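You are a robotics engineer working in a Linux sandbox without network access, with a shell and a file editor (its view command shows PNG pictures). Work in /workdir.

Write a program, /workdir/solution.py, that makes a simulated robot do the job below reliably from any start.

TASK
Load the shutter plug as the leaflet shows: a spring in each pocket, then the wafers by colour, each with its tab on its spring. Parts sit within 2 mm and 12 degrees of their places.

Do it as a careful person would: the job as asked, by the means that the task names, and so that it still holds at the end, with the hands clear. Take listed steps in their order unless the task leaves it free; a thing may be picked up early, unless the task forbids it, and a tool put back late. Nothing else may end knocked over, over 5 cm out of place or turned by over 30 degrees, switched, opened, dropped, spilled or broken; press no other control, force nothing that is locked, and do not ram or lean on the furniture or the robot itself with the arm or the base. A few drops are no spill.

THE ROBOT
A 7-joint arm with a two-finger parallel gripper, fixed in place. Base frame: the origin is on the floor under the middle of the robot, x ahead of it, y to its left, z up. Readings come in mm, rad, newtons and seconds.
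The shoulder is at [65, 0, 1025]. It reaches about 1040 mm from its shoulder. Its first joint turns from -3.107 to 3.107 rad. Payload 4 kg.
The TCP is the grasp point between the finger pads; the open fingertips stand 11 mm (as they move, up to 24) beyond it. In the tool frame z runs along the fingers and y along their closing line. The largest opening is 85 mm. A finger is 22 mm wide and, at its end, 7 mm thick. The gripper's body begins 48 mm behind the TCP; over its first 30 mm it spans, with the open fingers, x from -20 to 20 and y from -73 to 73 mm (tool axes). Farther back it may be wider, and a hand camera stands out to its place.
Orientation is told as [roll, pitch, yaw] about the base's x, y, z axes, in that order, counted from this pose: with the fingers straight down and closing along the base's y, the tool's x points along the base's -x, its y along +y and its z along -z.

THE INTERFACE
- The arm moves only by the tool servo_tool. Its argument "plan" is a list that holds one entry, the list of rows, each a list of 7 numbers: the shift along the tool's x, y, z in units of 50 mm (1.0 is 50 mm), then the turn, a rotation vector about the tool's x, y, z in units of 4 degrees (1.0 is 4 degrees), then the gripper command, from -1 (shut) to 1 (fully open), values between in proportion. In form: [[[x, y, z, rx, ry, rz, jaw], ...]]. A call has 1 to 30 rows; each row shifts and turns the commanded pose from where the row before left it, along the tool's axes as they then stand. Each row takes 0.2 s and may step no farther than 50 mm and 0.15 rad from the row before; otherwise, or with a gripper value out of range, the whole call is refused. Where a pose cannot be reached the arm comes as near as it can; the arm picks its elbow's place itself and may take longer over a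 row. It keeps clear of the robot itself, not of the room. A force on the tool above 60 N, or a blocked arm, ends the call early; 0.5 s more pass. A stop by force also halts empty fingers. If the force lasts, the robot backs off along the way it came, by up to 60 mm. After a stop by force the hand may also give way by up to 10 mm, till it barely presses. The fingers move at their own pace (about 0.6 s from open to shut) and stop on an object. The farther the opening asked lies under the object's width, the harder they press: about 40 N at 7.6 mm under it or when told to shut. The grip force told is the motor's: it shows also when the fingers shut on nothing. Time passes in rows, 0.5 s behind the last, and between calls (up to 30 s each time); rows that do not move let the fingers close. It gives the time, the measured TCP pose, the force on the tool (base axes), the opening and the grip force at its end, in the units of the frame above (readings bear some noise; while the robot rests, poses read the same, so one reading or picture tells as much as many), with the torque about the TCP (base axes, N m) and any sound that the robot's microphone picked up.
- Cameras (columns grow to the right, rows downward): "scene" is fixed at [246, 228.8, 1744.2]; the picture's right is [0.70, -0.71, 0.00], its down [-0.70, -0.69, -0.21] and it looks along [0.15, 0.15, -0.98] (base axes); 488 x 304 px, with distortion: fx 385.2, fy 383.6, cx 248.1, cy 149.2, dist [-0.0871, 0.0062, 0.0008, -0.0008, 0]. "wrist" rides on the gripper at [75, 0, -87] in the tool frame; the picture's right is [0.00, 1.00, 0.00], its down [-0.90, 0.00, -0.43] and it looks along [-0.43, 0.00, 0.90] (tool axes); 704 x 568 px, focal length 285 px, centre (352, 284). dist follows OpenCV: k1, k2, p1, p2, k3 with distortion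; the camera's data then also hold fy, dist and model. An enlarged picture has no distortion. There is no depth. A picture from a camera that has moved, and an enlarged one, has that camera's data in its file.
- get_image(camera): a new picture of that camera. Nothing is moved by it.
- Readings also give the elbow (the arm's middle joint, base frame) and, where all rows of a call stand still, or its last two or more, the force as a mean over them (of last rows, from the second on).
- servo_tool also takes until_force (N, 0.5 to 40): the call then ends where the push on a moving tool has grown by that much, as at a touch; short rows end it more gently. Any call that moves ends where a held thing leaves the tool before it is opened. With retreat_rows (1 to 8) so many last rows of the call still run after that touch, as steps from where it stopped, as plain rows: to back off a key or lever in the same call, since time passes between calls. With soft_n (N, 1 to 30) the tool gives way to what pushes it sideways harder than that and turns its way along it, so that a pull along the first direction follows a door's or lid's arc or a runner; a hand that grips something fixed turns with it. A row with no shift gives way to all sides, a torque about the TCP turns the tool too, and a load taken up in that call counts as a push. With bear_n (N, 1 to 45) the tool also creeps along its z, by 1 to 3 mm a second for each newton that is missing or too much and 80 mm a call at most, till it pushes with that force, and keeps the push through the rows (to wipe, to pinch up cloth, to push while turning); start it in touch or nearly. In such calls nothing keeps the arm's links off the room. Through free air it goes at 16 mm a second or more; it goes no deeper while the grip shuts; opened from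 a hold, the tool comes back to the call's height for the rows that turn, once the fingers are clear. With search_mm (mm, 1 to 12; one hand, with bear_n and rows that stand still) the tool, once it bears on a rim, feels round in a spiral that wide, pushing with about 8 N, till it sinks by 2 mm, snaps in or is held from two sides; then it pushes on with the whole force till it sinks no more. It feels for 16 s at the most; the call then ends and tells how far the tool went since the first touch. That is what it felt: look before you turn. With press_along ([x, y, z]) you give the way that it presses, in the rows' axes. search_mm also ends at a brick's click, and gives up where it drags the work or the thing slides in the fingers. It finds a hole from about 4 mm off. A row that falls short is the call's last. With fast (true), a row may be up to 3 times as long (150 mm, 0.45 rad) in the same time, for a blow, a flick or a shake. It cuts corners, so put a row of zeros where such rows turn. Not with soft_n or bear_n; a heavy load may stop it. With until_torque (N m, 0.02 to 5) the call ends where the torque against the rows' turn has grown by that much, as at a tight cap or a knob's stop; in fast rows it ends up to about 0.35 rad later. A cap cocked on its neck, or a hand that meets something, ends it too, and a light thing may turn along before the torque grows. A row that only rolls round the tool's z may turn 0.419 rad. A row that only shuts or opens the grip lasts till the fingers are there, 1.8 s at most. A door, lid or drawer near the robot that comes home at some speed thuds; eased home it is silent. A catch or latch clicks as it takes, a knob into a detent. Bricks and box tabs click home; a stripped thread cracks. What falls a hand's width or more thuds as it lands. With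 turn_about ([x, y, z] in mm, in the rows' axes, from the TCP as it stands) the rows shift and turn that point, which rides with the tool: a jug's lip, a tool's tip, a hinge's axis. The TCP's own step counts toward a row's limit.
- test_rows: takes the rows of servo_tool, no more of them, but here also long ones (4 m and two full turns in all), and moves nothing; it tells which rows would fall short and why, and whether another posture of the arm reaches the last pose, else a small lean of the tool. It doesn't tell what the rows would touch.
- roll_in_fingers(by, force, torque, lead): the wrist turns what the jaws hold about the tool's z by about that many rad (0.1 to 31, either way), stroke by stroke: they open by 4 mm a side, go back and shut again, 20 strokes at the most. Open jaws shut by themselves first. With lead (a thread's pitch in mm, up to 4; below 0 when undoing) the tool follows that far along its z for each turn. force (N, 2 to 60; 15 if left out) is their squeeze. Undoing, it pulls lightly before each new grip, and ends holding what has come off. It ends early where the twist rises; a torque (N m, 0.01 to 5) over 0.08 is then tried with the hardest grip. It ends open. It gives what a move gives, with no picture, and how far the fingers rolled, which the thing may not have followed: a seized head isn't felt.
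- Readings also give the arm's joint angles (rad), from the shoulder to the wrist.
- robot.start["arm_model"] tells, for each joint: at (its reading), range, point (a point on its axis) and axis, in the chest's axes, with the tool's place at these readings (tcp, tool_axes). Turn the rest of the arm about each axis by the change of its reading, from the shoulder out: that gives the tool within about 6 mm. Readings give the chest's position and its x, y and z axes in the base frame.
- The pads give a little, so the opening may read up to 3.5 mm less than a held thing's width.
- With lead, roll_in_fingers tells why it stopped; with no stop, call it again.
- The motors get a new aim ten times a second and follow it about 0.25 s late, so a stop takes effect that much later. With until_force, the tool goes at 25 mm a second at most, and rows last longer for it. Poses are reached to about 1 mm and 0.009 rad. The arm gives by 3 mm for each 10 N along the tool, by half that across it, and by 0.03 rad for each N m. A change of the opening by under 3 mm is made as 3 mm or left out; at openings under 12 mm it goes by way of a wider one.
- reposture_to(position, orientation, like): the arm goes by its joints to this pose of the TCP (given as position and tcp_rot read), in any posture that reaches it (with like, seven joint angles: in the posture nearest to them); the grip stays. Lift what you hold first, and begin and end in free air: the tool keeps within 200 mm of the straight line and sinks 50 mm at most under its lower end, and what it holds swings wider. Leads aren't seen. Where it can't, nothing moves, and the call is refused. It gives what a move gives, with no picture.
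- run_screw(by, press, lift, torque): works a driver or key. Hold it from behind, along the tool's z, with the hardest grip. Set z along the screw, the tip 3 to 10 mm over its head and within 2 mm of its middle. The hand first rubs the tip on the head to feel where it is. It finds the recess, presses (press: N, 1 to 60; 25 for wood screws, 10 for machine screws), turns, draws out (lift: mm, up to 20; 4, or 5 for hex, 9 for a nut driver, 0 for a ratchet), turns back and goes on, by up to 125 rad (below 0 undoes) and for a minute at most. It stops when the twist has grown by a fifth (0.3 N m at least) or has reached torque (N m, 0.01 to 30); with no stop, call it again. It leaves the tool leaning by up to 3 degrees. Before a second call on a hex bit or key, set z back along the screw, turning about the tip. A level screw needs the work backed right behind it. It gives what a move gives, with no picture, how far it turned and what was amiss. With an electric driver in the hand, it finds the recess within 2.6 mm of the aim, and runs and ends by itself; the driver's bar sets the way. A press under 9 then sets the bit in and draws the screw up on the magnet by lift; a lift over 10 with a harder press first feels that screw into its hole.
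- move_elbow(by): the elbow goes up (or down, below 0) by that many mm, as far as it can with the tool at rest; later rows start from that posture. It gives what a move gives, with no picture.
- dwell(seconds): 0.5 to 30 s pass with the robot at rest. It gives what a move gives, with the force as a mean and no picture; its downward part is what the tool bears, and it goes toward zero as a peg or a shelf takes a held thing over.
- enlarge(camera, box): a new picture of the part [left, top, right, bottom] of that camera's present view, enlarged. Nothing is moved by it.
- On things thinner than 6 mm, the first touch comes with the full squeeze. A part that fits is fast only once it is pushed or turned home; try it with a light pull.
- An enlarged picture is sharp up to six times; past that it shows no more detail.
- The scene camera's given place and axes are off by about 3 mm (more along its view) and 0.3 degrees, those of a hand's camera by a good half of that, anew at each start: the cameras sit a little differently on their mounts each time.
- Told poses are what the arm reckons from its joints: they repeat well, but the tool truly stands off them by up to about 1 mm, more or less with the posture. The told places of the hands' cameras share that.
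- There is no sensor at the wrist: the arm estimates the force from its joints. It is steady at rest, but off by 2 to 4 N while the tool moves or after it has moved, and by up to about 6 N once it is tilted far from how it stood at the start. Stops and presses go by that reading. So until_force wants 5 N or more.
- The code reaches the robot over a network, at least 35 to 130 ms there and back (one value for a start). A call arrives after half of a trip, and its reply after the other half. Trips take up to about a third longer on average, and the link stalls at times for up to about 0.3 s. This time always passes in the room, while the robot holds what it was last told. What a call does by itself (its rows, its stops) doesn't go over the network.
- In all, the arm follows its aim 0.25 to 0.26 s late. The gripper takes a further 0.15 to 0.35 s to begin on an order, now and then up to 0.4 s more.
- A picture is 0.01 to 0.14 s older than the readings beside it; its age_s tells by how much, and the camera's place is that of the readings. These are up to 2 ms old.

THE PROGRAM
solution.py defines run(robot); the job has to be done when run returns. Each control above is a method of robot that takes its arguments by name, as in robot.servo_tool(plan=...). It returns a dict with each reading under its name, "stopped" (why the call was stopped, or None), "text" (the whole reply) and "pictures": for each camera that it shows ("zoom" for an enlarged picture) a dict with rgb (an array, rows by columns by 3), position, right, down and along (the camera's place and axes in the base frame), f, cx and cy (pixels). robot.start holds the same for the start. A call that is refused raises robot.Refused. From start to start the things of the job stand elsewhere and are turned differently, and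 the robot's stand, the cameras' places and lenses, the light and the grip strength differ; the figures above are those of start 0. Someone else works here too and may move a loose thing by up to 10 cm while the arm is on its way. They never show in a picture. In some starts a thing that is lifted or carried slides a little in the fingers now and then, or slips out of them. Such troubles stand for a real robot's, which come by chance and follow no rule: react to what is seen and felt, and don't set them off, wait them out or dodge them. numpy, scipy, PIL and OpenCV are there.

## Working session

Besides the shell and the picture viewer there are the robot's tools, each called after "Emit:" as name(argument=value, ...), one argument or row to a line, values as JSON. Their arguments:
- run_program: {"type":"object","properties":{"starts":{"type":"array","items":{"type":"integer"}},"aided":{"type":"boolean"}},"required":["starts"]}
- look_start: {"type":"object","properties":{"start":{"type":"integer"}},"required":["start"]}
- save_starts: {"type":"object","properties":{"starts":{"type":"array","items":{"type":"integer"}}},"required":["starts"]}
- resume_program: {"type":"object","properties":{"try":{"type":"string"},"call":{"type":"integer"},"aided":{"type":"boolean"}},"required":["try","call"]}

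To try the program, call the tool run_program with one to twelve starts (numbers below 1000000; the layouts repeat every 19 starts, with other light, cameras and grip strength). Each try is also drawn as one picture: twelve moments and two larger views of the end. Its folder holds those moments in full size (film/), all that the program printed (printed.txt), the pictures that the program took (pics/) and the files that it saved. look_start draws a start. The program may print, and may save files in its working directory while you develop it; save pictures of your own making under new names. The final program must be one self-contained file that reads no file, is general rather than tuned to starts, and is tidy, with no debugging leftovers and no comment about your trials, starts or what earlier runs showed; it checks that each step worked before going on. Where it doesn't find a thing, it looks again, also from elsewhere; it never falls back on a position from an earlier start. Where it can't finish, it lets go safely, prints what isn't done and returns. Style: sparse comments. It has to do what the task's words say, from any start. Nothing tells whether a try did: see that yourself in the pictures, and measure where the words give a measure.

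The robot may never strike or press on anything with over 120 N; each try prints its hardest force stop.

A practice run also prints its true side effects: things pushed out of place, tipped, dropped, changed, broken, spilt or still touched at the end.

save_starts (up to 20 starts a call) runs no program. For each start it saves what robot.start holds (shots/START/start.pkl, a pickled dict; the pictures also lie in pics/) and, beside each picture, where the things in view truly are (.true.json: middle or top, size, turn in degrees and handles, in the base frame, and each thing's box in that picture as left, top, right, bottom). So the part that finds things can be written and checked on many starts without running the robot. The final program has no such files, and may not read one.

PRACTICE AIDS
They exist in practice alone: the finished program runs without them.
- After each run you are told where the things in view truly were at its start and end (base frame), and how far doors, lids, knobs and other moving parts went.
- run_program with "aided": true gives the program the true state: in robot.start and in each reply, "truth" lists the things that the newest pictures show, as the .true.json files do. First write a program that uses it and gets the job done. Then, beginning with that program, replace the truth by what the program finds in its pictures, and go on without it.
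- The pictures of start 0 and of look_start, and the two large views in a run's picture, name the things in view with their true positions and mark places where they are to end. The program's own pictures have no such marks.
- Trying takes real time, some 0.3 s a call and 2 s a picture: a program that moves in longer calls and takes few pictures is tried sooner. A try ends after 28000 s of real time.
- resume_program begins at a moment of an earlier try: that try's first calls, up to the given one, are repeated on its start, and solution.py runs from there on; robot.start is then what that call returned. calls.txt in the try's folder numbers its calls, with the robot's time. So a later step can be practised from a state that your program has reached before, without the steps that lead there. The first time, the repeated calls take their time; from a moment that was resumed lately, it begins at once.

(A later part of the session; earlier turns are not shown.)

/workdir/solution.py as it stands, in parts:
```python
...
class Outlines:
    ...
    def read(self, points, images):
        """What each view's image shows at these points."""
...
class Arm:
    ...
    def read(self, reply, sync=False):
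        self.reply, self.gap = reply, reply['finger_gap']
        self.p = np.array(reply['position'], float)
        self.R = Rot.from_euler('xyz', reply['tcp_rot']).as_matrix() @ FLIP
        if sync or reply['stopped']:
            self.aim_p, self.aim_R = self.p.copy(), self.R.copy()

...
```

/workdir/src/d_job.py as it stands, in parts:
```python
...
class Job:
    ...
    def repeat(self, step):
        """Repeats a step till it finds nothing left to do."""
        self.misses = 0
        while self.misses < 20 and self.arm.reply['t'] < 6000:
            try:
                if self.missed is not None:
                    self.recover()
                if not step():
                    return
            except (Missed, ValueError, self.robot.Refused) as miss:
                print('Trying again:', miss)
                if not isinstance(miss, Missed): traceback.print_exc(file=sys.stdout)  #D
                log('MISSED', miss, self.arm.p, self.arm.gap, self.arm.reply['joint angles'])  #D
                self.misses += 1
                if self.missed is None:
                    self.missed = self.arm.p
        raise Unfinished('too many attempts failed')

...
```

View /tmp/m.png

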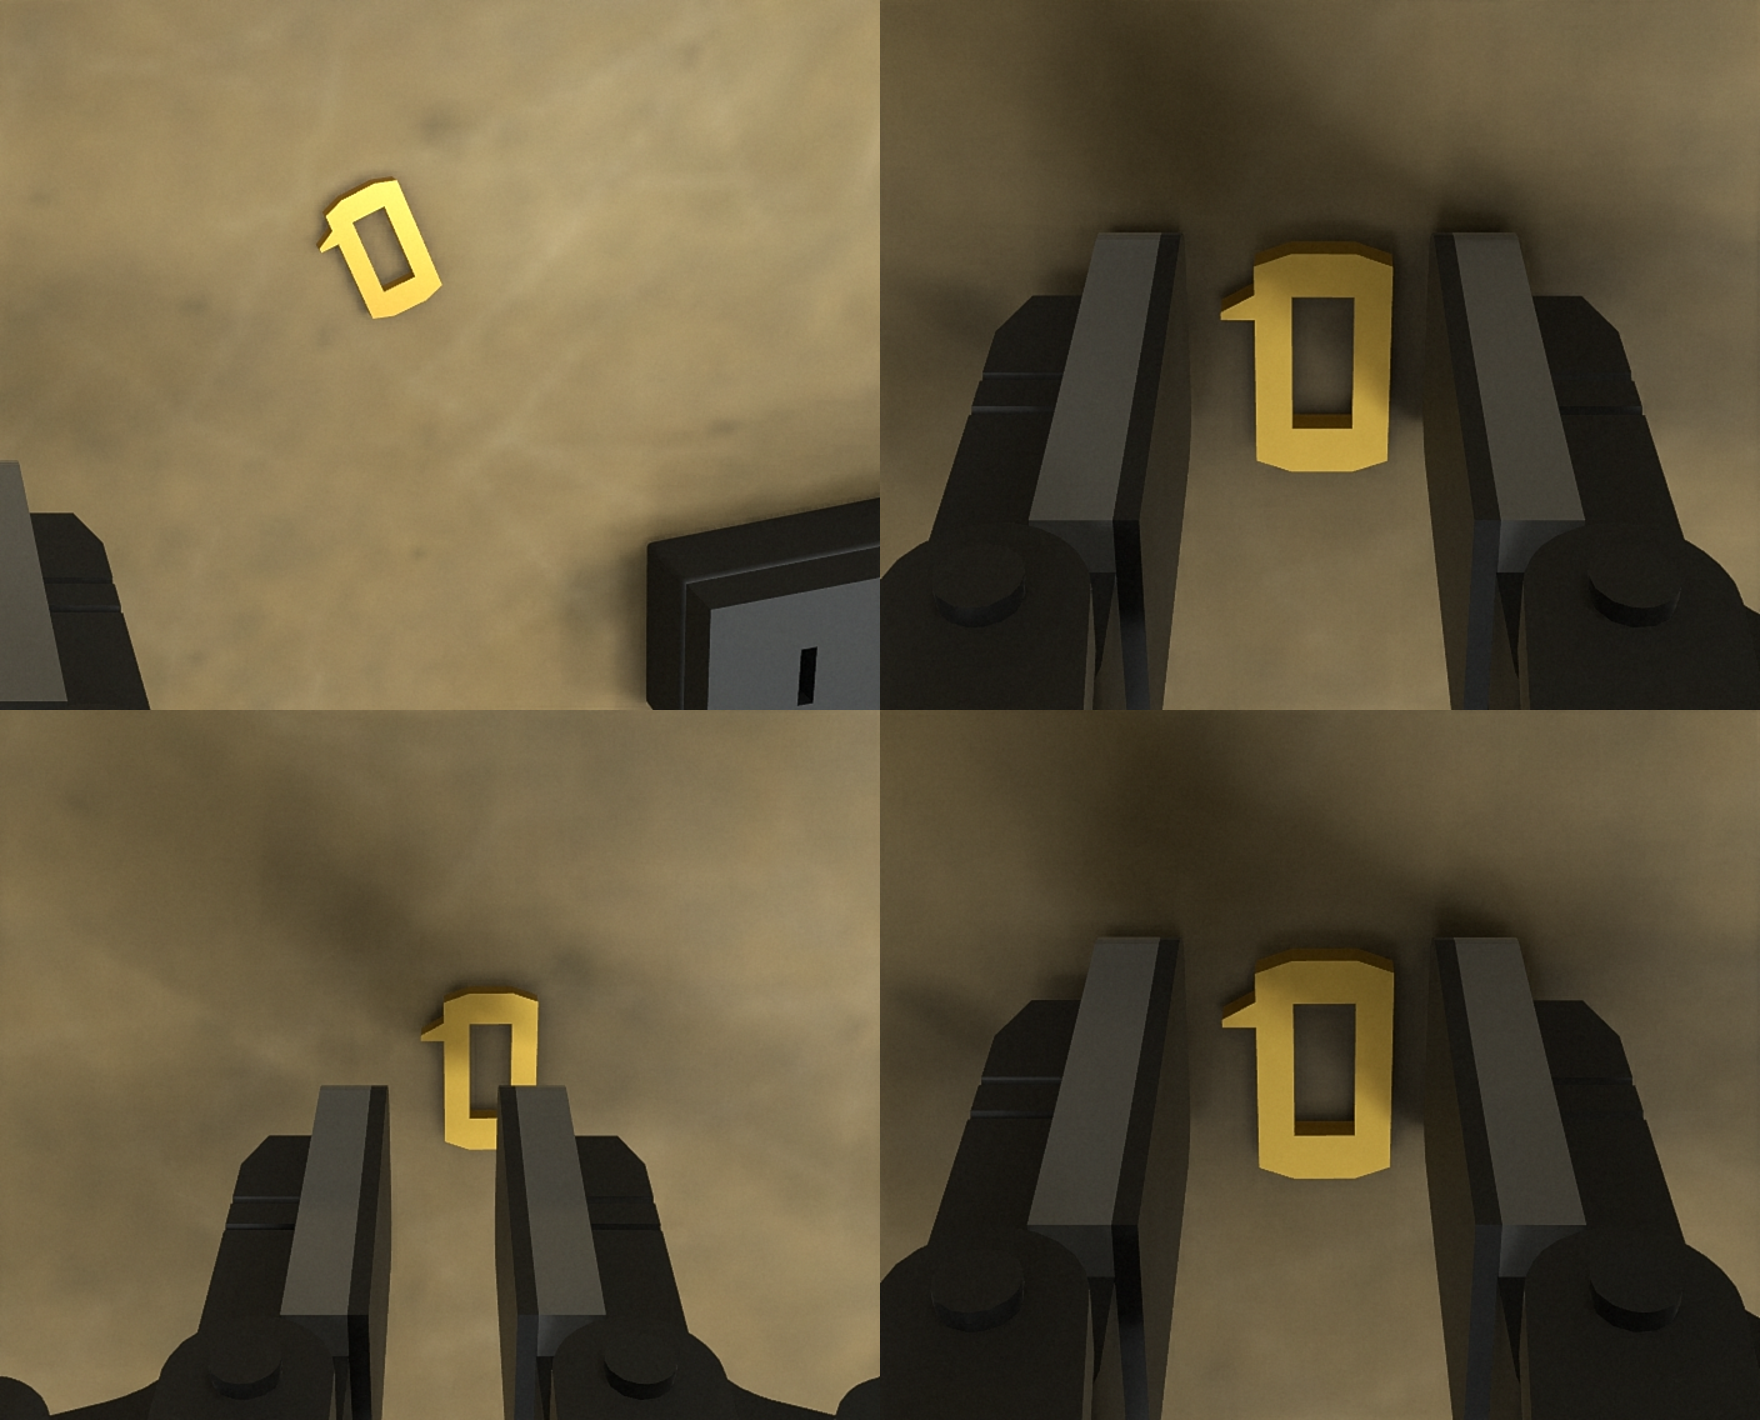

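```bash
cd /workdir && sed -i 's/while self.misses < 20 and/while self.misses < 30 and/' src/d_job.py && ./build.sh final && awk 'length > 120 {print FILENAME": "FNR": "length}' solution.py; python3 -m pyflakes solution.py 2>&1 | head; grep -n "log(\|tag(\|traceback\|#D\|open(\|truth" solution.py; grep -n "#" solution.py; python3 - <<'E'
import ast,re
src=open('/workdir/solution.py').read()
t=ast.parse(src)
names=set()
for n in ast.walk(t):
    if isinstance(n,(ast.FunctionDef,ast.ClassDef)): names.add(n.name)
for n in t.body:
    if isinstance(n,ast.Assign):
        for x in ast.walk(n.targets[0]):
            if isinstance(x,ast.Name): names.add(x.id)
    if isinstance(n,(ast.Import,ast.ImportFrom)):
        for a in n.names: names.add(a.asname or a.name)
for k in sorted(names):
    if len(re.findall(r'\b'+k+r'\b',src))<2: print('unused',k)
attrs=set(re.findall(r'self\.(\w+)',src))
for k in sorted(attrs):
    if len(re.findall(r'\.'+k+r'\b',src))<2 and k not in names: print('attr once',k)
# undefined globals
import builtins,symtable
st=symtable.symtable(src,'s','exec')
top={s.get_name() for s in st.get_symbols() if s.is_assigned() or s.is_imported() or s.is_namespace()}
def walk(s):
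    for y in s.get_symbols():
        if y.is_global() and y.is_referenced() and y.get_name() not in top and not hasattr(builtins,y.get_name()): print('undefined',y.get_name(),s.get_name())
        if s.get_type()=='function' and y.is_local() and y.is_assigned() and not y.is_referenced() and y.get_name()!='_' and not y.is_parameter():
            def free(c): return any(z.get_name()==y.get_name() and z.is_free() for z in c.get_symbols()) or any(free(d) for d in c.get_children())
            if not any(free(c) for c in s.get_children()): print('unused local',y.get_name(),s.get_name())
    for c in s.get_children(): walk(c)
walk(st)
E
cp solution.py final_079.py; rm -rf src_079; cp -r src src_079; diff final_069.py final_079.py
```

```text
1726 solution.py
python3.13: No module named pyflakes
87:    img = np.log((view.grey if light is None else light) + 12)
201:    return np.log((rgb[..., 0] + 4) / (rgb[..., 2] + 4))
245:    green = np.uint8(128 + 100 * np.log((flat.rgb[..., 1] + 4) / (flat.rgb[..., 0] + 4)).clip(-1, 1))
281:    _, cell, yaw = best_turn(-np.log(flat.grey + 12), slot_pattern, range(0, 180, 3), 24, flat.res,
314:        green = np.log((rgb[..., 1] + 4) / (rgb[..., 0] + 4) * self.neutral[0] / self.neutral[1])
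352:    img = np.log(blur(flat.rgb[..., 2], 0.8) + 12)
391:    img = np.log(flat.grey + 12)
455:    r, g, b = np.log((np.asarray(rgb) + 3) / (np.asarray(neutral) + 3))
465:    bright = np.log((flat.rgb + 8) / (neutral + 8)).max(2).clip(0, 0.4)
485:    tab *= np.log((ends + 8) / (neutral + 8)).max() < 0.35
524:        img = np.log(blur(flat.rgb, 2) + 12)
479:    # The tab shifts the outline toward one edge of the rack.
703:            # Turn the way round that keeps the last joint in its range.
1168:        # The pads have to cover the spring's middle, or they squeeze it out.
1391:                # A wafer that seems to lie a little under its support lies on it.
1417:        # Above its tip a finger grows thicker.
1441:                # The narrow ends slip from under the fingertips unless these reach well past them.
1606:                # It stands on the spring: a stroke sets that upright, and the next try keeps farther from it.
1629:            # Drawing its top toward the tab levers its foot off the pocket's floor.
unused run
unused local line edge_offsets
unused local side edge_offsets
unused local s find_mount
unused local stats blue_spots
unused local cells blue_spots
unused local paper spots_in
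unused local shift pocket_states
unused local area wafer_surface
unused local view covers
unused local flat covers
unused local states next_spring
340,341c340,341
< def spots_in(view, bench, wood, sign, apart):
<     """Places on the bench, away from the leaflet, where the sign of a part reaches 1."""
---
> def spots_in(view, bench, wood, sign, apart, margin):
>     """Places on the bench, about margin or more from the leaflet, where the sign of a part reaches 1."""
345,346c345,346
<     spots = [flat.place(cell) for _, cell in peaks(score, 1, apart / flat.res, 25)]
<     return [spot for spot in spots if paper[(flat.away(spot) < 35) & flat.seen].mean() < 0.08]
---
>     spots = [flat.place(cell) for _, cell in peaks(score, 1, apart / flat.res)]
>     return [spot for spot in spots if paper[(flat.away(spot) < margin) & flat.seen].mean() < 0.08]
418c418
<     """The part of a map that the standing leaflet covers."""
---
>     """The part of a map that the standing leaflet covers, or may cover beyond the picture's far edge."""
423a424
>     area[np.flatnonzero(flat.seen.any(1))[-1] - 6:] = 1
490,491c491,495
< def wafer_from_side(view, top, R, reach):
<     """Fits a standing wafer seen edge-on, R's x pointing to the camera; gives its top's middle and the share."""
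---
> def wafer_from_side(view, top, R, on_wood):
>     """Fits a standing wafer seen edge-on, R's x pointing to the camera; gives its top's middle and the share.
> 
>     It stands out from the rack by its brightness and from the bench by its hue.
>     """
495c499,501
<     found, share = fit_edges(view, lambda x: (points + view.lift(x, top[2]), steps), top, reach, 0.01, view.rgb.max(2))
---
>     hue = abs(warmth(blur(view.rgb, 1)) - np.median(warmth(Map(view, top, 0, 8, 0.2).rgb)))
>     light = 200 * np.exp(hue.clip(0, 0.5)) if on_wood else view.rgb.max(2)
>     found, share = fit_edges(view, lambda x: (points + view.lift(x, top[2]), steps), top, 45, 0.01, light)
975c981
<         return (point - self.plug) @ rz(self.yaw)[:, 1] > self.front + 8 and self.leaflet_room(point)[0] > 0
---
>         return (point - self.plug) @ rz(self.yaw)[:, 1] > self.front + 8 and self.leaflet_room(point)[0] > -4
977c983
<     def can_work(self, point, yaw):
---
>     def can_work(self, point, yaw, spare=7):
979c985
<         return self.leaflet_room(point + 100 * down(yaw)[:, 0])[0] > -25 and abs(wrap(yaw - azimuth(point))) > 7
---
>         return self.leaflet_room(point + 100 * down(yaw)[:, 0])[0] > -25 and abs(wrap(yaw - azimuth(point))) >= spare
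989c995
<         for spot in spots_in(view, self.bench, self.wood, self.sign, self.apart):
---
>         for spot in spots_in(view, self.bench, self.wood, self.sign, self.apart, 4 if self.rounds else 35):
995c1001
<         """Surveys the next part of the bench; when all were seen it begins anew, from other places."""
---
>         """Surveys the next part of the bench; when all were seen it begins anew, elsewhere and up to the leaflet."""
1040,1041c1046,1049
<             if self.can_work(point - x * down(yaw)[:, 0], yaw):
<                 rated.append((min(room(point + hand @ down(yaw).T).min(), 4), (yaw, x, half)))
---
>             clear, tool = min(room(point + hand @ down(yaw).T).min(), 4), point - x * down(yaw)[:, 0]
>             merit = clear - 0.004 * abs(wrap(yaw - self.yaw)) - 0.02 * abs(x) + 0.4 * half
>             if self.can_work(tool, yaw, 0):
>                 rated.append((merit + self.can_work(tool, yaw), clear, (yaw, x, half)))
1044,1045c1052
<         return max(rated, key=lambda r: r[0] - 0.004 * abs(wrap(r[1][0] - self.yaw)) - 0.02 * abs(r[1][1])
<                    + 0.4 * r[1][2])
---
>         return max(rated)[1:]
1114c1121
<         _, (turn, x, half) = self.best_grip(view, middle, floor, grips)
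---
>         room, (turn, x, half) = self.best_grip(view, middle, floor, grips)
1116c1123
<         held = self.held = np.array([x, 0, TIP])
---
>         held = self.held = np.array([x + np.sign(x) * np.clip(0.3 - room, 0, 1.6), 0, TIP])
1154a1162
>         self.arm.unwind()
1284c1292
<         while self.misses < 20 and self.arm.reply['t'] < 6000:
---
>         while self.misses < 30 and self.arm.reply['t'] < 6000:
1562a1571,1573
>         on_wood = top[2] < self.bench + 26
>         if on_wood:
>             top[2] = self.bench + 22
1564,1568c1575,1576
<         if not loose:
<             seen, share = wafer_from_side(arm.look(top), top, arm.R, 45)
<             if share < 0.5 or np.linalg.norm(seen - top) > 3.5:
<                 self.askew.append(top)
<                 raise Missed('the wafer is not where it was')
---
>         seen, share = wafer_from_side(arm.look(top), top, arm.R, on_wood)
>         if share > (0.35 if on_wood else 0.5) and np.linalg.norm(seen - top) < 3.5:
1569a1578,1580
>         elif not loose:
>             self.askew.append(top)
>             raise Missed('the wafer is not where it was')
1586,1587c1597,1599
<         for across, along in ((0, 0), (0.6, 0), (-0.6, 0), (0, 0.5), (0, -0.5), (1.2, 0), (-1.2, 0)):
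<             arm.align(held + [across, along, 0], goal())
---
>         tries = [(0, 0), (0.6, 0), (-0.6, 0), (0, 0.5), (0, -0.5), (1.2, 0), (-1.2, 0)]
>         for _ in range(len(tries)):
>             arm.align(held + [*tries[0], 0], goal())
1594c1606
<                 # It stands on the spring, which a stroke toward the pocket sets upright.
---
>                 # It stands on the spring: a stroke sets that upright, and the next try keeps farther from it.
1595a1608,1610
>                 held = held + [0.6 * side_of(slot), 0, 0]
>             else:
>                 tries.pop(0)
```

```bash
cd /workdir && cat src/b_see.py
```

```text
class Map:
    """A picture laid flat on the level plane through centre; its axes are turned by yaw."""

    def __init__(self, view, centre, yaw, half, res):
        self.centre, self.axes, self.res = np.array(centre, float), rz(yaw)[:, :2], res
        self.mid = np.round(np.broadcast_to(half, 2) / res)
        cols, rows = np.meshgrid(np.arange(2 * self.mid[0] + 1), np.arange(2 * self.mid[1] + 1))
        self.points = self.place(np.stack([cols, rows], -1))
        shrink = res * view.f[0] / np.linalg.norm(self.centre - view.at)
        self.rgb = view.sample(self.points, blur(view.rgb, 0.4 * shrink) if shrink > 1.3 else None)
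        self.grey = self.rgb.mean(2)
        self.seen = view.inside(self.points)

    def place(self, cell):
        return self.centre + (np.asarray(cell) - self.mid) * self.res @ self.axes.T

    def away(self, point):
        return np.linalg.norm((self.points - point)[..., :2], axis=-1)

    def disc(self, width):
        return cv2.getStructuringElement(cv2.MORPH_ELLIPSE, (int(width / self.res) | 1,) * 2)

    def wider_than(self, mask, width):
        return cv2.morphologyEx(mask.astype(np.uint8), cv2.MORPH_OPEN, self.disc(width)) > 0

    def closed(self, mask, width):
        return cv2.morphologyEx(mask.astype(np.uint8), cv2.MORPH_CLOSE, self.disc(width)) > 0

    def broad(self, mask, width):
        """The parts of a mask that are wider than this, with their fringes."""
        return cv2.dilate(self.wider_than(mask, width).astype(np.uint8), self.disc(width / 2)) > 0


def warmth(rgb):
    return np.log((rgb[..., 0] + 4) / (rgb[..., 2] + 4))


def peaks(score, least, apart, most=40):
    """Local maxima as (score, [column, row]), the best first."""
    score, found = score.copy(), []
    while len(found) < most:
        _, top, _, cell = cv2.minMaxLoc(score)
        if top < least:
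            break
        found.append((top, np.array(cell, float)))
        cv2.circle(score, cell, int(apart), -1e9, -1)
    return found


def turned(shape, deg, half, res):
    """A square template of shape(x, y), turned by deg."""
    t = np.arange(-round(half / res), round(half / res) + 1) * res
    x, y = np.meshgrid(t, t)
    c, s = np.cos(np.radians(deg)), np.sin(np.radians(deg))
    return shape(c * x + s * y, c * y - s * x).astype(np.float32)


def best_turn(img, shape, angles, half, res, allowed=None):
    """(score, cell, angle) where the turned template answers most strongly."""
    best = (-np.inf, None, None)
    for deg in angles:
        score = cv2.filter2D(img, -1, turned(shape, deg, half, res), borderType=cv2.BORDER_REPLICATE)
        _, top, _, cell = cv2.minMaxLoc(score, None if allowed is None else allowed.astype(np.uint8))
        if top > best[0]:
            best = (top, np.array(cell, float), deg)
    return best


def contrast(inner, outer):
    """A template that gives the mean over inner less the mean over the rest of outer."""
    rest = outer & ~inner
    return inner / inner.sum() - rest / rest.sum()


def cradle_spots(pic, bench):
    """Places within reach where the fixed camera shows a small thing of the cradle's green, the clearest first."""
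    view = View(pic, pic['position'], np.transpose([pic['right'], pic['down'], pic['along']]))
    flat = Map(view, [0, 0, bench + 15], 0, 950, 5)
    green = np.uint8(128 + 100 * np.log((flat.rgb[..., 1] + 4) / (flat.rgb[..., 0] + 4)).clip(-1, 1))
    score = (blur(np.float32(green), 3) - cv2.medianBlur(green, 31)) * flat.seen
    return [flat.place(cell) for _, cell in peaks(score * (abs(flat.away(flat.centre) - 640) < 240), 14, 30, 2)]


def blue_spots(view, bench, near):
    """Places that may be the plug's blue end, the nearest to near first."""
    flat = Map(view, np.append(view.at[:2], bench + 45), 0, 450, 1.5)
    blue = (warmth(flat.rgb) < -0.55) & (flat.rgb[..., 2] > 45) & flat.seen
    count, _, stats, cells = cv2.connectedComponentsWithStats(blue.astype(np.uint8))
    spots = [flat.place(cells[k]) for k in range(1, count) if 40 < stats[k, cv2.CC_STAT_AREA] * flat.res ** 2 < 600]
    return sorted(spots, key=lambda spot: np.linalg.norm((spot - near)[:2]))


def slid_by(view, plug, yaw):
    """How far the plug has slid along its axis, told by the rim of its blue end; None if that is not seen."""
    flat = Map(view, plug + PLUG_R * UP, yaw, (45, 2), 0.1)
    blue = np.flatnonzero(((warmth(flat.rgb) < -0.55) & flat.seen).mean(0) > 0.5)
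    return (blue[-1] - flat.mid[0]) * flat.res + 22.7 if len(blue) > 10 else None


def slot_pattern(x, y):
    holes = np.zeros(x.shape, bool)
    for slot in range(6):
        dx = x - (slot - 2.5) * PITCH
        holes |= (abs(dx) < 1.3) & (abs(y) < 6) | (np.hypot(dx, y - side_of(slot) * POCKET_Y) < 2.3)
    return contrast(holes, (abs(x) < 21) & (abs(y) < 10.5))


def plug_grey(view, plug, yaw):
    return np.median(Map(view, plug + 9 * UP, yaw, (20, 9), 0.3).rgb.reshape(-1, 3), axis=0)


def rough_plug(view, ring):
    """Centre and yaw of the slot pattern beside the blue end."""
    flat = Map(view, ring, 0, 60, 0.4)
    _, cell, yaw = best_turn(-np.log(flat.grey + 12), slot_pattern, range(0, 180, 3), 24, flat.res,
                             abs(flat.away(ring) - 26) < 10)
    centre = flat.place(cell)
    if (centre - ring) @ rz(yaw)[:, 0] < 0:
        yaw -= 180
    return centre - 9 * UP, yaw


class Wood:
    """Tells the bench top from the things on it by its colour."""

    def __init__(self, rgb, neutral):
        self.neutral, warm = neutral, warmth(rgb)
        wood = warm > np.percentile(warm, 70) - 0.2
        self.warm, self.grey = np.median(warm[wood]), np.median(rgb.mean(-1)[wood])

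    def level(self, flat):
        """The bench's brightness in this picture."""
        wood = (abs(warmth(flat.rgb) - self.warm) < 0.15) & (flat.grey > 0.5 * self.grey) & flat.seen
        return np.median(flat.grey[wood]) if wood.mean() > 0.03 else self.grey

    def other(self, flat):
        rgb = blur(flat.rgb, 0.8)
        return ((warmth(rgb) < self.warm - 0.27) | (rgb.mean(2) < 0.4 * self.level(flat))) & flat.seen

    def dark(self, flat):
        return self.other(flat) & (flat.grey < 0.85 * self.level(flat))

    def metal(self, flat):
        """From 0 to 1, how much each cell looks like copper, brass or lit steel."""
        rgb, level = blur(flat.rgb, 0.7), self.level(flat)
        grey, warm = rgb.mean(2), warmth(rgb) - self.warm
        around = np.maximum(cv2.medianBlur(grey.astype(np.uint8), int(32 / flat.res) | 1), level)
        green = np.log((rgb[..., 1] + 4) / (rgb[..., 0] + 4) * self.neutral[0] / self.neutral[1])
        lit = np.maximum((grey / level - 0.8) / 0.2, np.where(flat.broad(warm < -0.2, 9), 0.35, 1))
        steel = np.minimum.reduce([(-warm - 0.1) / 0.2, lit, (0.1 - green) / 0.04])
        steel *= ~flat.broad((warm < -0.2) & (lit > 0.35), 9)
        bright = np.minimum((grey / around - 1.13) / 0.14, (0.2 - green) / 0.04)
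        return np.maximum.reduce([(warm - 0.2) / 0.15, steel, bright]).clip(0, 1).astype(np.float32) * flat.seen

    def paper(self, flat):
        paper = (warmth(flat.rgb) < self.warm - 0.2) & (flat.grey > 1.15 * self.level(flat)) & flat.seen
        return flat.wider_than(paper, 13)


def wire(flat, wood):
    """How much each cell stands out as fine bright wire."""
    return cv2.morphologyEx(blur(flat.rgb[..., 2], 0.6), cv2.MORPH_TOPHAT, flat.disc(1.7)) / wood.grey


def glints(flat, wood):
    return blur(wire(flat, wood), 1.3 / flat.res) / 0.04


def patches(flat, wood):
    metal = wood.metal(flat) > 0.7
    return blur(np.float32(metal & ~flat.broad(metal, 7.5)), 3.5 / flat.res) / 0.12


def spots_in(view, bench, wood, sign, apart, margin):
    """Places on the bench, about margin or more from the leaflet, where the sign of a part reaches 1."""
    middle = view.lift(view.at + view.ray(np.array(view.grey.shape[::-1]) / 2), bench + 8)
    flat = Map(view, middle, 0, 0.68 * (view.at[2] - bench) * 704 / view.f[0], 0.33)
    score, paper = sign(flat, wood) * view.inside(flat.points, 8), wood.paper(flat)
    spots = [flat.place(cell) for _, cell in peaks(score, 1, apart / flat.res)]
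    return [spot for spot in spots if paper[(flat.away(spot) < margin) & flat.seen].mean() < 0.08]


def ring_at(view, near, reach):
    """Centre of the coil seen end-on at the height of near, and how clearly it shows."""
    flat = Map(view, near, 0, reach + 4, 0.08)
    img = np.log(blur(flat.rgb[..., 2], 0.8) + 12)
    shape = lambda x, y: contrast(abs(np.hypot(x, y) - 1.8) < 0.27, abs(np.hypot(x, y) - 1.8) < 0.85)
    _, cell, _ = best_turn(img, shape, [0], 2.8, flat.res, flat.away(near) < reach)
    a = np.radians(np.arange(0, 360, 10))
    band = lambda *radii: np.mean([map_coordinates(img, cell[::-1, None] + r / flat.res * np.array(
        [np.sin(a), np.cos(a)]), order=1) for r in radii], axis=0)
    rise = band(1.65, 1.8, 1.95) - (band(0.9, 1.1) + band(2.4, 2.6)) / 2
    return flat.place(cell), np.percentile(rise, 25)


def coil_at(view, near, reach, wood, ignore=()):
    """Centre and yaw of a spring that lies on its side, and how clearly it shows."""
    flat = Map(view, near, 0, reach + 9, 0.15)
    fine = wire(flat, wood).clip(0, 0.2)
    for point in ignore:
        fine[flat.away(view.lift(point, near[2])) < 2.8] = 0
    shape = lambda x, y: contrast((abs(x) < 5.5) & (abs(y) < 2.1), (abs(x) < 7.5) & (abs(y) < 4.1))
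    score, cell, yaw = best_turn(fine, shape, range(0, 180, 3), 8.6, flat.res, flat.away(near) < reach)
    return flat.place(cell), yaw, score


def spring_at(view, floor, reach, wood):
    """(middle of its top, None) of a standing spring, (middle, yaw) of a lying one, or None."""
    top, clear = ring_at(view, floor + SPRING_TOP * UP, reach)
    middle, yaw, score = coil_at(view, floor + 2 * UP, reach, wood)
    log('ring', top, round(clear, 2), 'coil', middle, yaw, round(score, 3))  #D
    if clear > 0.3:
        return top, None
    return (middle, yaw) if score > 0.06 else None


def height_of(view, point, other_view, other_point):
    """The height at which two lines of sight pass each other."""
    rays = np.array([point - view.at, other_view.at - other_point]).T
    return (view.at + rays[:, 0] * np.linalg.lstsq(rays, other_view.at - view.at, rcond=None)[0][0])[2]


def pocket_shine(view, top):
    """How bright a ring in a pocket's mouth is beside the plug round it."""
    flat = Map(view, top, 0, 8, 0.1)
    img = np.log(flat.grey + 12)
    a = np.radians(np.arange(0, 360, 10))
    cells = np.mgrid[-8:9, -8:9].reshape(2, -1, 1) + flat.mid[0] + 1.8 / flat.res * np.array([[np.sin(a)], [np.cos(a)]])
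    return np.percentile(map_coordinates(img, cells, order=1), 25, axis=1).max() - np.median(img)


def pocket_states(view, plug, yaw, slots):
    """By slot, how its pocket is: 'empty', 'filled', or 'perched' for a spring that has not sunk in."""
    tops = [plug + rz(yaw) @ [(slot - 2.5) * PITCH, side_of(slot) * POCKET_Y, 7.5] for slot in slots]
    rings = [ring_at(view, top, 3) for top in tops]
    offsets = np.reshape([ring - top for (ring, _), top in zip(rings, tops)], (-1, 3))
    seen = np.array([clear > 0.17 for _, clear in rings])
    shift = np.median(offsets[seen], axis=0) if seen.sum() > 2 else np.zeros(3)
    log('pockets', np.array([pocket_shine(view, top + shift) for top in tops]), np.array([r[1] for r in rings]), np.linalg.norm(offsets - shift, axis=1))  #D
    return {slot: 'empty' if pocket_shine(view, top + shift) < -0.32 else 'filled' if np.linalg.norm(off - shift) < 1.3
            else 'perched' for slot, top, off in zip(slots, tops, offsets)}


def room_map(flat, things):
    """Gives the distance of points from the nearest thing in a map; below 0 inside one."""
    room = flat.res * (distance_transform_edt(~things) - distance_transform_edt(things))
    if not things.any():
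        room[:] = 99
    cell = lambda points: ((points - flat.centre) @ flat.axes / flat.res + flat.mid)[..., ::-1].T
    return lambda points: map_coordinates(room, cell(np.atleast_2d(points)), order=1, mode='nearest')


def leaflet_area(flat, wood):
    """The part of a map that the standing leaflet covers, or may cover beyond the picture's far edge."""
    paper = wood.paper(flat).astype(np.uint8)
    area = np.zeros_like(paper)
    paper[flat.points[..., :2] @ unit(flat.centre[:2]) < np.linalg.norm(flat.centre[:2])] = 0
    if paper.any():
        cv2.fillConvexPoly(area, cv2.convexHull(cv2.findNonZero(paper)), 1)
    area[np.flatnonzero(flat.seen.any(1))[-1] - 6:] = 1
    return area > 0


def front_edge(flat):
    """The y, in the map's axes, at which the bench ends toward the robot."""
    rows = np.percentile(flat.grey[:int(flat.mid[1])], 70, axis=1)
    return (gaussian_filter1d(rows, 1.5, order=1).argmax() - flat.mid[1]) * flat.res


RACK_HEIGHT, RACK_PITCH, WAFER_TOP = 19.0, 28.0, 34.0


def rack_shape(x, y):
    ends = contrast((abs(abs(x) - 76) < 10) & (abs(y) < 18), (abs(abs(x) - 81) < 15) & (abs(y) < 28))
    return (ends + contrast((abs(x) < 86) & (abs(y) < 18), (abs(x) < 96) & (abs(y) < 28))) / 2


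def find_rack(view, near, wood):
    """Centre of the top and yaw of the long dark wafer rack, or None."""
    flat = Map(view, near, 0, 330, 2.0)
    dark = flat.closed(wood.dark(flat), 18).astype(np.float32)
    on_bench = blur((flat.seen & ~wood.other(flat)).astype(np.float32), 60 / flat.res) > 0.4
    _, cell, yaw = best_turn(dark, rack_shape, range(0, 180, 4), 101, flat.res, on_bench)
    score, cell, yaw = best_turn(dark, rack_shape, np.arange(yaw - 3, yaw + 3.1), 101, flat.res,
                                 flat.away(flat.place(cell)) < 15)
    log('rack score', score)  #D
    return (flat.place(cell), yaw) if score > 0.62 else None


def metal_of(rgb, neutral):
    """Names a wafer's colour, given a grey thing's colour in the same light."""
    r, g, b = np.log((np.asarray(rgb) + 3) / (np.asarray(neutral) + 3))
    if r - b < 0.35:
        return 'steel'
    return 'copper' if r - g > 0.45 * (r - b) else 'brass'


def wafer_from_above(view, near, yaw):
    """The wafer in the rack near a place: (top's middle, yaw, side of its tab or 0 if it is askew, metal) or None."""
    flat = Map(view, near, yaw, 20, 0.2)
    neutral = np.median(flat.rgb[flat.away(near) < 10], axis=0)
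    bright = np.log((flat.rgb + 8) / (neutral + 8)).max(2).clip(0, 0.4)
    shape = lambda x, y: contrast((abs(x) < 1) & (abs(y) < 7), (abs(x) < 2.2) & (abs(y) < 8.3))
    score, cell, turn = best_turn(bright, shape, range(-12, 13, 2), 9, flat.res,
                                  (blur(bright, 4 / flat.res) < 0.15) & (flat.away(near) < 10))
    if score < 0.15:
        return None
    rows = [(s, y, -s, 0) for s in (-1, 1) for y in np.arange(-6.5, 6.6, 0.5)]
    rows = np.array(rows + [(x, s * 7.0, 0, -s) for s in (-1, 1) for x in np.arange(-0.6, 0.61, 0.15)])
    points, steps = np.insert(rows[:, :2], 2, -1.5, axis=1), np.insert(rows[:, 2:], 2, 0, axis=1)
    x, share = fit_edges(view, lambda x: (points @ rz(x[3]).T + x[:3], steps @ rz(x[3]).T),
                         [*flat.place(cell), yaw + turn], 0, np.array([0, 0, 30, 0]), view.rgb.max(2))
    if share < 0.3:
        return None
    centre, yaw = x[:3], x[3]
    # The tab shifts the outline toward one edge of the rack.
    probes = np.array([[(u, s * 17.6, RACK_HEIGHT - WAFER_TOP) for u in range(-8, 9)] for s in (1, -1)])
    probes = probes @ rz(yaw).T + centre
    beyond = abs(np.median(warmth(view.sample(probes)), axis=1) - warmth(neutral)) > 0.25
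    tab = np.sign((np.where(beyond, 1, -1) * view.inside(probes).all(1)) @ [1, -1])
    ends = view.sample(np.array([[(0, y, -1.5) for y in (-9.5, -8.5, 8.5, 9.5)]]) @ rz(yaw).T + centre)
    tab *= np.log((ends + 8) / (neutral + 8)).max() < 0.35
    top = Map(view, centre, yaw, (0.6, 6.6), 0.1).rgb.reshape(-1, 3)
    top = np.median(top[np.argsort(top.max(1))[:len(top) // 2]], axis=0)
    return centre - tab * 1.3 * rz(yaw)[:, 1], yaw, tab, metal_of(top, neutral)


def wafer_from_side(view, top, R, on_wood):
    """Fits a standing wafer seen edge-on, R's x pointing to the camera; gives its top's middle and the share.

    It stands out from the rack by its brightness and from the bench by its hue.
    """
    rows = [(x, s, 0.3, 0, -s) for s in (-1, 1) for x in np.arange(-5, 5.1, 0.5)]
    rows = np.array(rows + [(s * 5.7, y, 1.2, -s, 0) for s in (-1, 1) for y in np.arange(-0.6, 0.61, 0.06)])
    points, steps = rows[:, :3] @ R.T, rows[:, 3:] @ R[:, :2].T
    hue = abs(warmth(blur(view.rgb, 1)) - np.median(warmth(Map(view, top, 0, 8, 0.2).rgb)))
    light = 200 * np.exp(hue.clip(0, 0.5)) if on_wood else view.rgb.max(2)
    found, share = fit_edges(view, lambda x: (points + view.lift(x, top[2]), steps), top, 45, 0.01, light)
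    return view.lift(found, top[2]), share


def slot_states(view, plug, yaw, neutral):
    """For each slot: None if it is empty, else its wafer's metal and whether the tab lies on the spring."""
    def patch(slot, y, z, half):
        centre = plug + rz(yaw) @ [(slot - 2.5) * PITCH, side_of(slot) * y, z]
        return Map(view, centre, yaw, half, 0.1).rgb.reshape(-1, 3) / neutral.max()

    states = []
    for slot in range(6):
        top = np.median(np.vstack([patch(slot, y, 12.4, (0.5, 0.8)) for y in (-4.4, 4.4)]), axis=0)
        tab = np.percentile(patch(slot, POCKET_Y, 7.5, 0.9).max(1), 65)
        log('slot', slot, top.max(), tab)  #D
        states.append((metal_of(top * neutral.max(), neutral), tab > 0.8) if top.max() > 0.6 else None)
    return states


def wafer_ends(view, plug, yaw):
    """By slot, how far across the plug its wafer's outline reaches in a slanting view: the higher, the farther."""
    ends = []
    for slot in range(6):
        flat = Map(view, plug + rz(yaw) @ [(slot - 2.5) * PITCH, 8, 11.8], yaw, (3.8, 4), 0.1)
        img = np.log(blur(flat.rgb, 2) + 12)
        ridge = np.minimum(*(abs(img[:, 26:-26] - flank).max(2) for flank in (img[:, :-52], img[:, 52:])))
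        shows = cv2.erode(ridge, np.ones((1, 9)), borderValue=0).max(1, keepdims=True) > 0.13
        ends.append(flat.res * np.append(flat.closed(shows, 1.2), False).argmin() + 0.3 * side_of(slot))
    return np.array(ends)


def wafer_surface():
    """(points, normals scaled by area) of a wafer: x toward the tab, y toward the top, z across its faces."""
    rim = np.array([(2.6, -11), (5.7, -9.8), (5.7, 4.6), (8.5, 4.6), (8.5, 5.4), (5.7, 7.2), (5.7, 9.8), (2.6, 11),
                    (-2.6, 11), (-5.7, 9.8), (-5.7, -9.8), (-2.6, -11)], np.float32)
    window = np.array([(2.55, -5.2), (-2.55, -5.2), (-2.55, 8), (2.55, 8)], np.float32)
    rows = [(x, y, z, 0, 0, 2.4 * z) for x in (-4.9, -3.35, -1.3, 1.3, 3.35, 4.9) for y in np.linspace(-10, 10, 14)
            for z in (-1, 1) if abs(x) > 2 or not -5.2 < y < 8]
    rows += [(x, y, z, 0, 0, 3 * z) for x, y in ((6.4, 5.2), (6.4, 6.2), (7.6, 5.2)) for z in (-1, 1)]
    for loop in (rim, window):
        for a, b in zip(loop, np.roll(loop, -1, axis=0)):
            count = int(np.ceil(np.linalg.norm(b - a) / 2))
            area = 2 * (b - a)[::-1] * [1, -1] / count
            rows += [(*(a + (b - a) * (k + 0.5) / count), 0, *area, 0) for k in range(count)]
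    rows = np.array(rows, np.float32)
    return rows[:, :3], rows[:, 3:]


WAFER, WAFER_NORMALS = wafer_surface()


class Outlines:
    """The outlines of small metal things in several views of a place."""

    def __init__(self, views, near, bench, wood):
        self.views, self.near, self.bench = views, near, bench
        self.flats = [Map(view, near, 0, 60, 0.25) for view in views]
        self.masks = [wood.metal(flat) for flat in self.flats]
        self.whole = [mask.copy() for mask in self.masks]
        self.raised = self.flats[0].wider_than(wood.other(self.flats[0]), 12)[self.flats[0].away(near) < 25].any()

    def space(self, half, height):
        grid = np.moveaxis(np.mgrid[-half:half + 1, -half:half + 1, 1:height + 1], 0, -1)
        return grid.reshape(-1, height, 3) + [*self.near[:2], self.bench]

    def seeds(self, half):
        """The points of space that show as metal in all views."""
        grid = self.space(half, 56)
        return grid[self.read(grid, self.masks).min(0) > 0.6]

    def others(self, body):
        """The points of space that show as metal in all views, and beside this wafer in most of them."""
        grid = self.space(36, int(WAFER_TOP))
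        return grid[(self.read(grid, self.whole).min(0) > 0.6) & (self.read(grid, self.covers(body)).sum(0) < 1.5)]

    def covers(self, body):
        """What a wafer hides in each view."""
        covers = [np.zeros_like(mask) for mask in self.masks]
        for view, flat, cover in zip(self.views, self.flats, covers):
            cells = [(view.lift(point, self.near[2]) - self.near)[:2] / flat.res + flat.mid for point in body]
            cv2.fillConvexPoly(cover, cv2.convexHull(np.int32(cells)), 1)
        return [cv2.dilate(cover, flat.disc(3)) for cover, flat in zip(covers, self.flats)]

    def read(self, points, images):
        """What each view's image shows at these points."""
        values = []
        for view, flat, img in zip(self.views, self.flats, images):
            at = (view.at - self.near).astype(np.float32)
            rays = (points - view.at).astype(np.float32)
            u, v = ((at[k] - rays[..., k] * at[2] / rays[..., 2]) / flat.res + int(flat.mid[k]) for k in (0, 1))
            values.append(cv2.remap(img, u, v, cv2.INTER_LINEAR))
        return np.array(values)

    def show(self, middles, turns, images):
        """For wafers in these poses, by view and surface point: its area, how far it faces up, what is seen there."""
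        areas = [((unit(view.at - middles)[:, None] @ turns)[:, 0] @ WAFER_NORMALS.T).clip(0) for view in self.views]
        lit = (1.5 * turns[:, 2] @ unit(WAFER_NORMALS).T).clip(0, 1)
        return np.array(areas), lit, self.read(WAFER @ turns.transpose(0, 2, 1) + middles[:, None], images)

    def fit(self, seeds, count=1500):
        """(middle, axes, share of its lit outline that is metal) of the wafer that fits best through the seeds."""
        rng, turns = np.random.default_rng(0), Rot.random(count, random_state=0)
        middles = rng.choice(seeds, count) - turns.apply(rng.choice(WAFER, count))
        flips = Rot.from_rotvec(np.vstack([np.zeros((9, 3)), np.pi * np.eye(3)]))
        for step in np.geomspace(2.5, 0.06, 16):
            masks, scores = [blur(mask, 0.7 + 1.5 * step) for mask in self.masks], np.full(count, -np.inf)
            for _ in range(int(np.clip(6000 / count, 5, 25))):
                size = step * rng.uniform(0, 1.5, (count, 1))
                moved = middles + size * rng.normal(size=(count, 3))
                spun = Rot.from_rotvec(0.15 * size * rng.normal(size=(count, 3))) * turns
                spun = spun * flips[rng.integers(12, size=count)]
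                rest = self.bench - (spun.as_matrix()[:, 2] @ WAFER.T).min(1)
                moved[:, 2] = moved[:, 2].clip(rest - 0.5, rest + (50 if self.raised else 1.2))
                areas, lit, metal = self.show(moved, spun.as_matrix(), masks)
                score = (areas * (0.6 + 0.4 * lit) * (metal - 0.15 - 0.35 * lit)).sum((0, 2))
                better = score > scores
                middles[better], turns[better], scores[better] = moved[better], spun[better], score[better]
            count = max(count * 2 // 3, 20)
            keep = np.argsort(-scores)[:count]
            middles, turns = middles[keep], turns[keep]
        areas, lit, metal = self.show(middles[:1], turns[:1].as_matrix(), self.masks)
        return middles[0], turns[0].as_matrix(), (areas * lit * metal).sum() / (areas * lit).sum()

    def erase(self, body):
        for mask, cover in zip(self.masks, self.covers(body)):
            mask[cover > 0] = 0.3

    def colour(self, middle, turn):
        areas, lit, rgb = self.show(middle[None], turn[None], [flat.rgb for flat in self.flats])
        rgb = rgb[areas * lit > 0.4]
        return np.median(rgb[(rgb.max(1) <= max(240, rgb.max(1).min()))], axis=0)
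```

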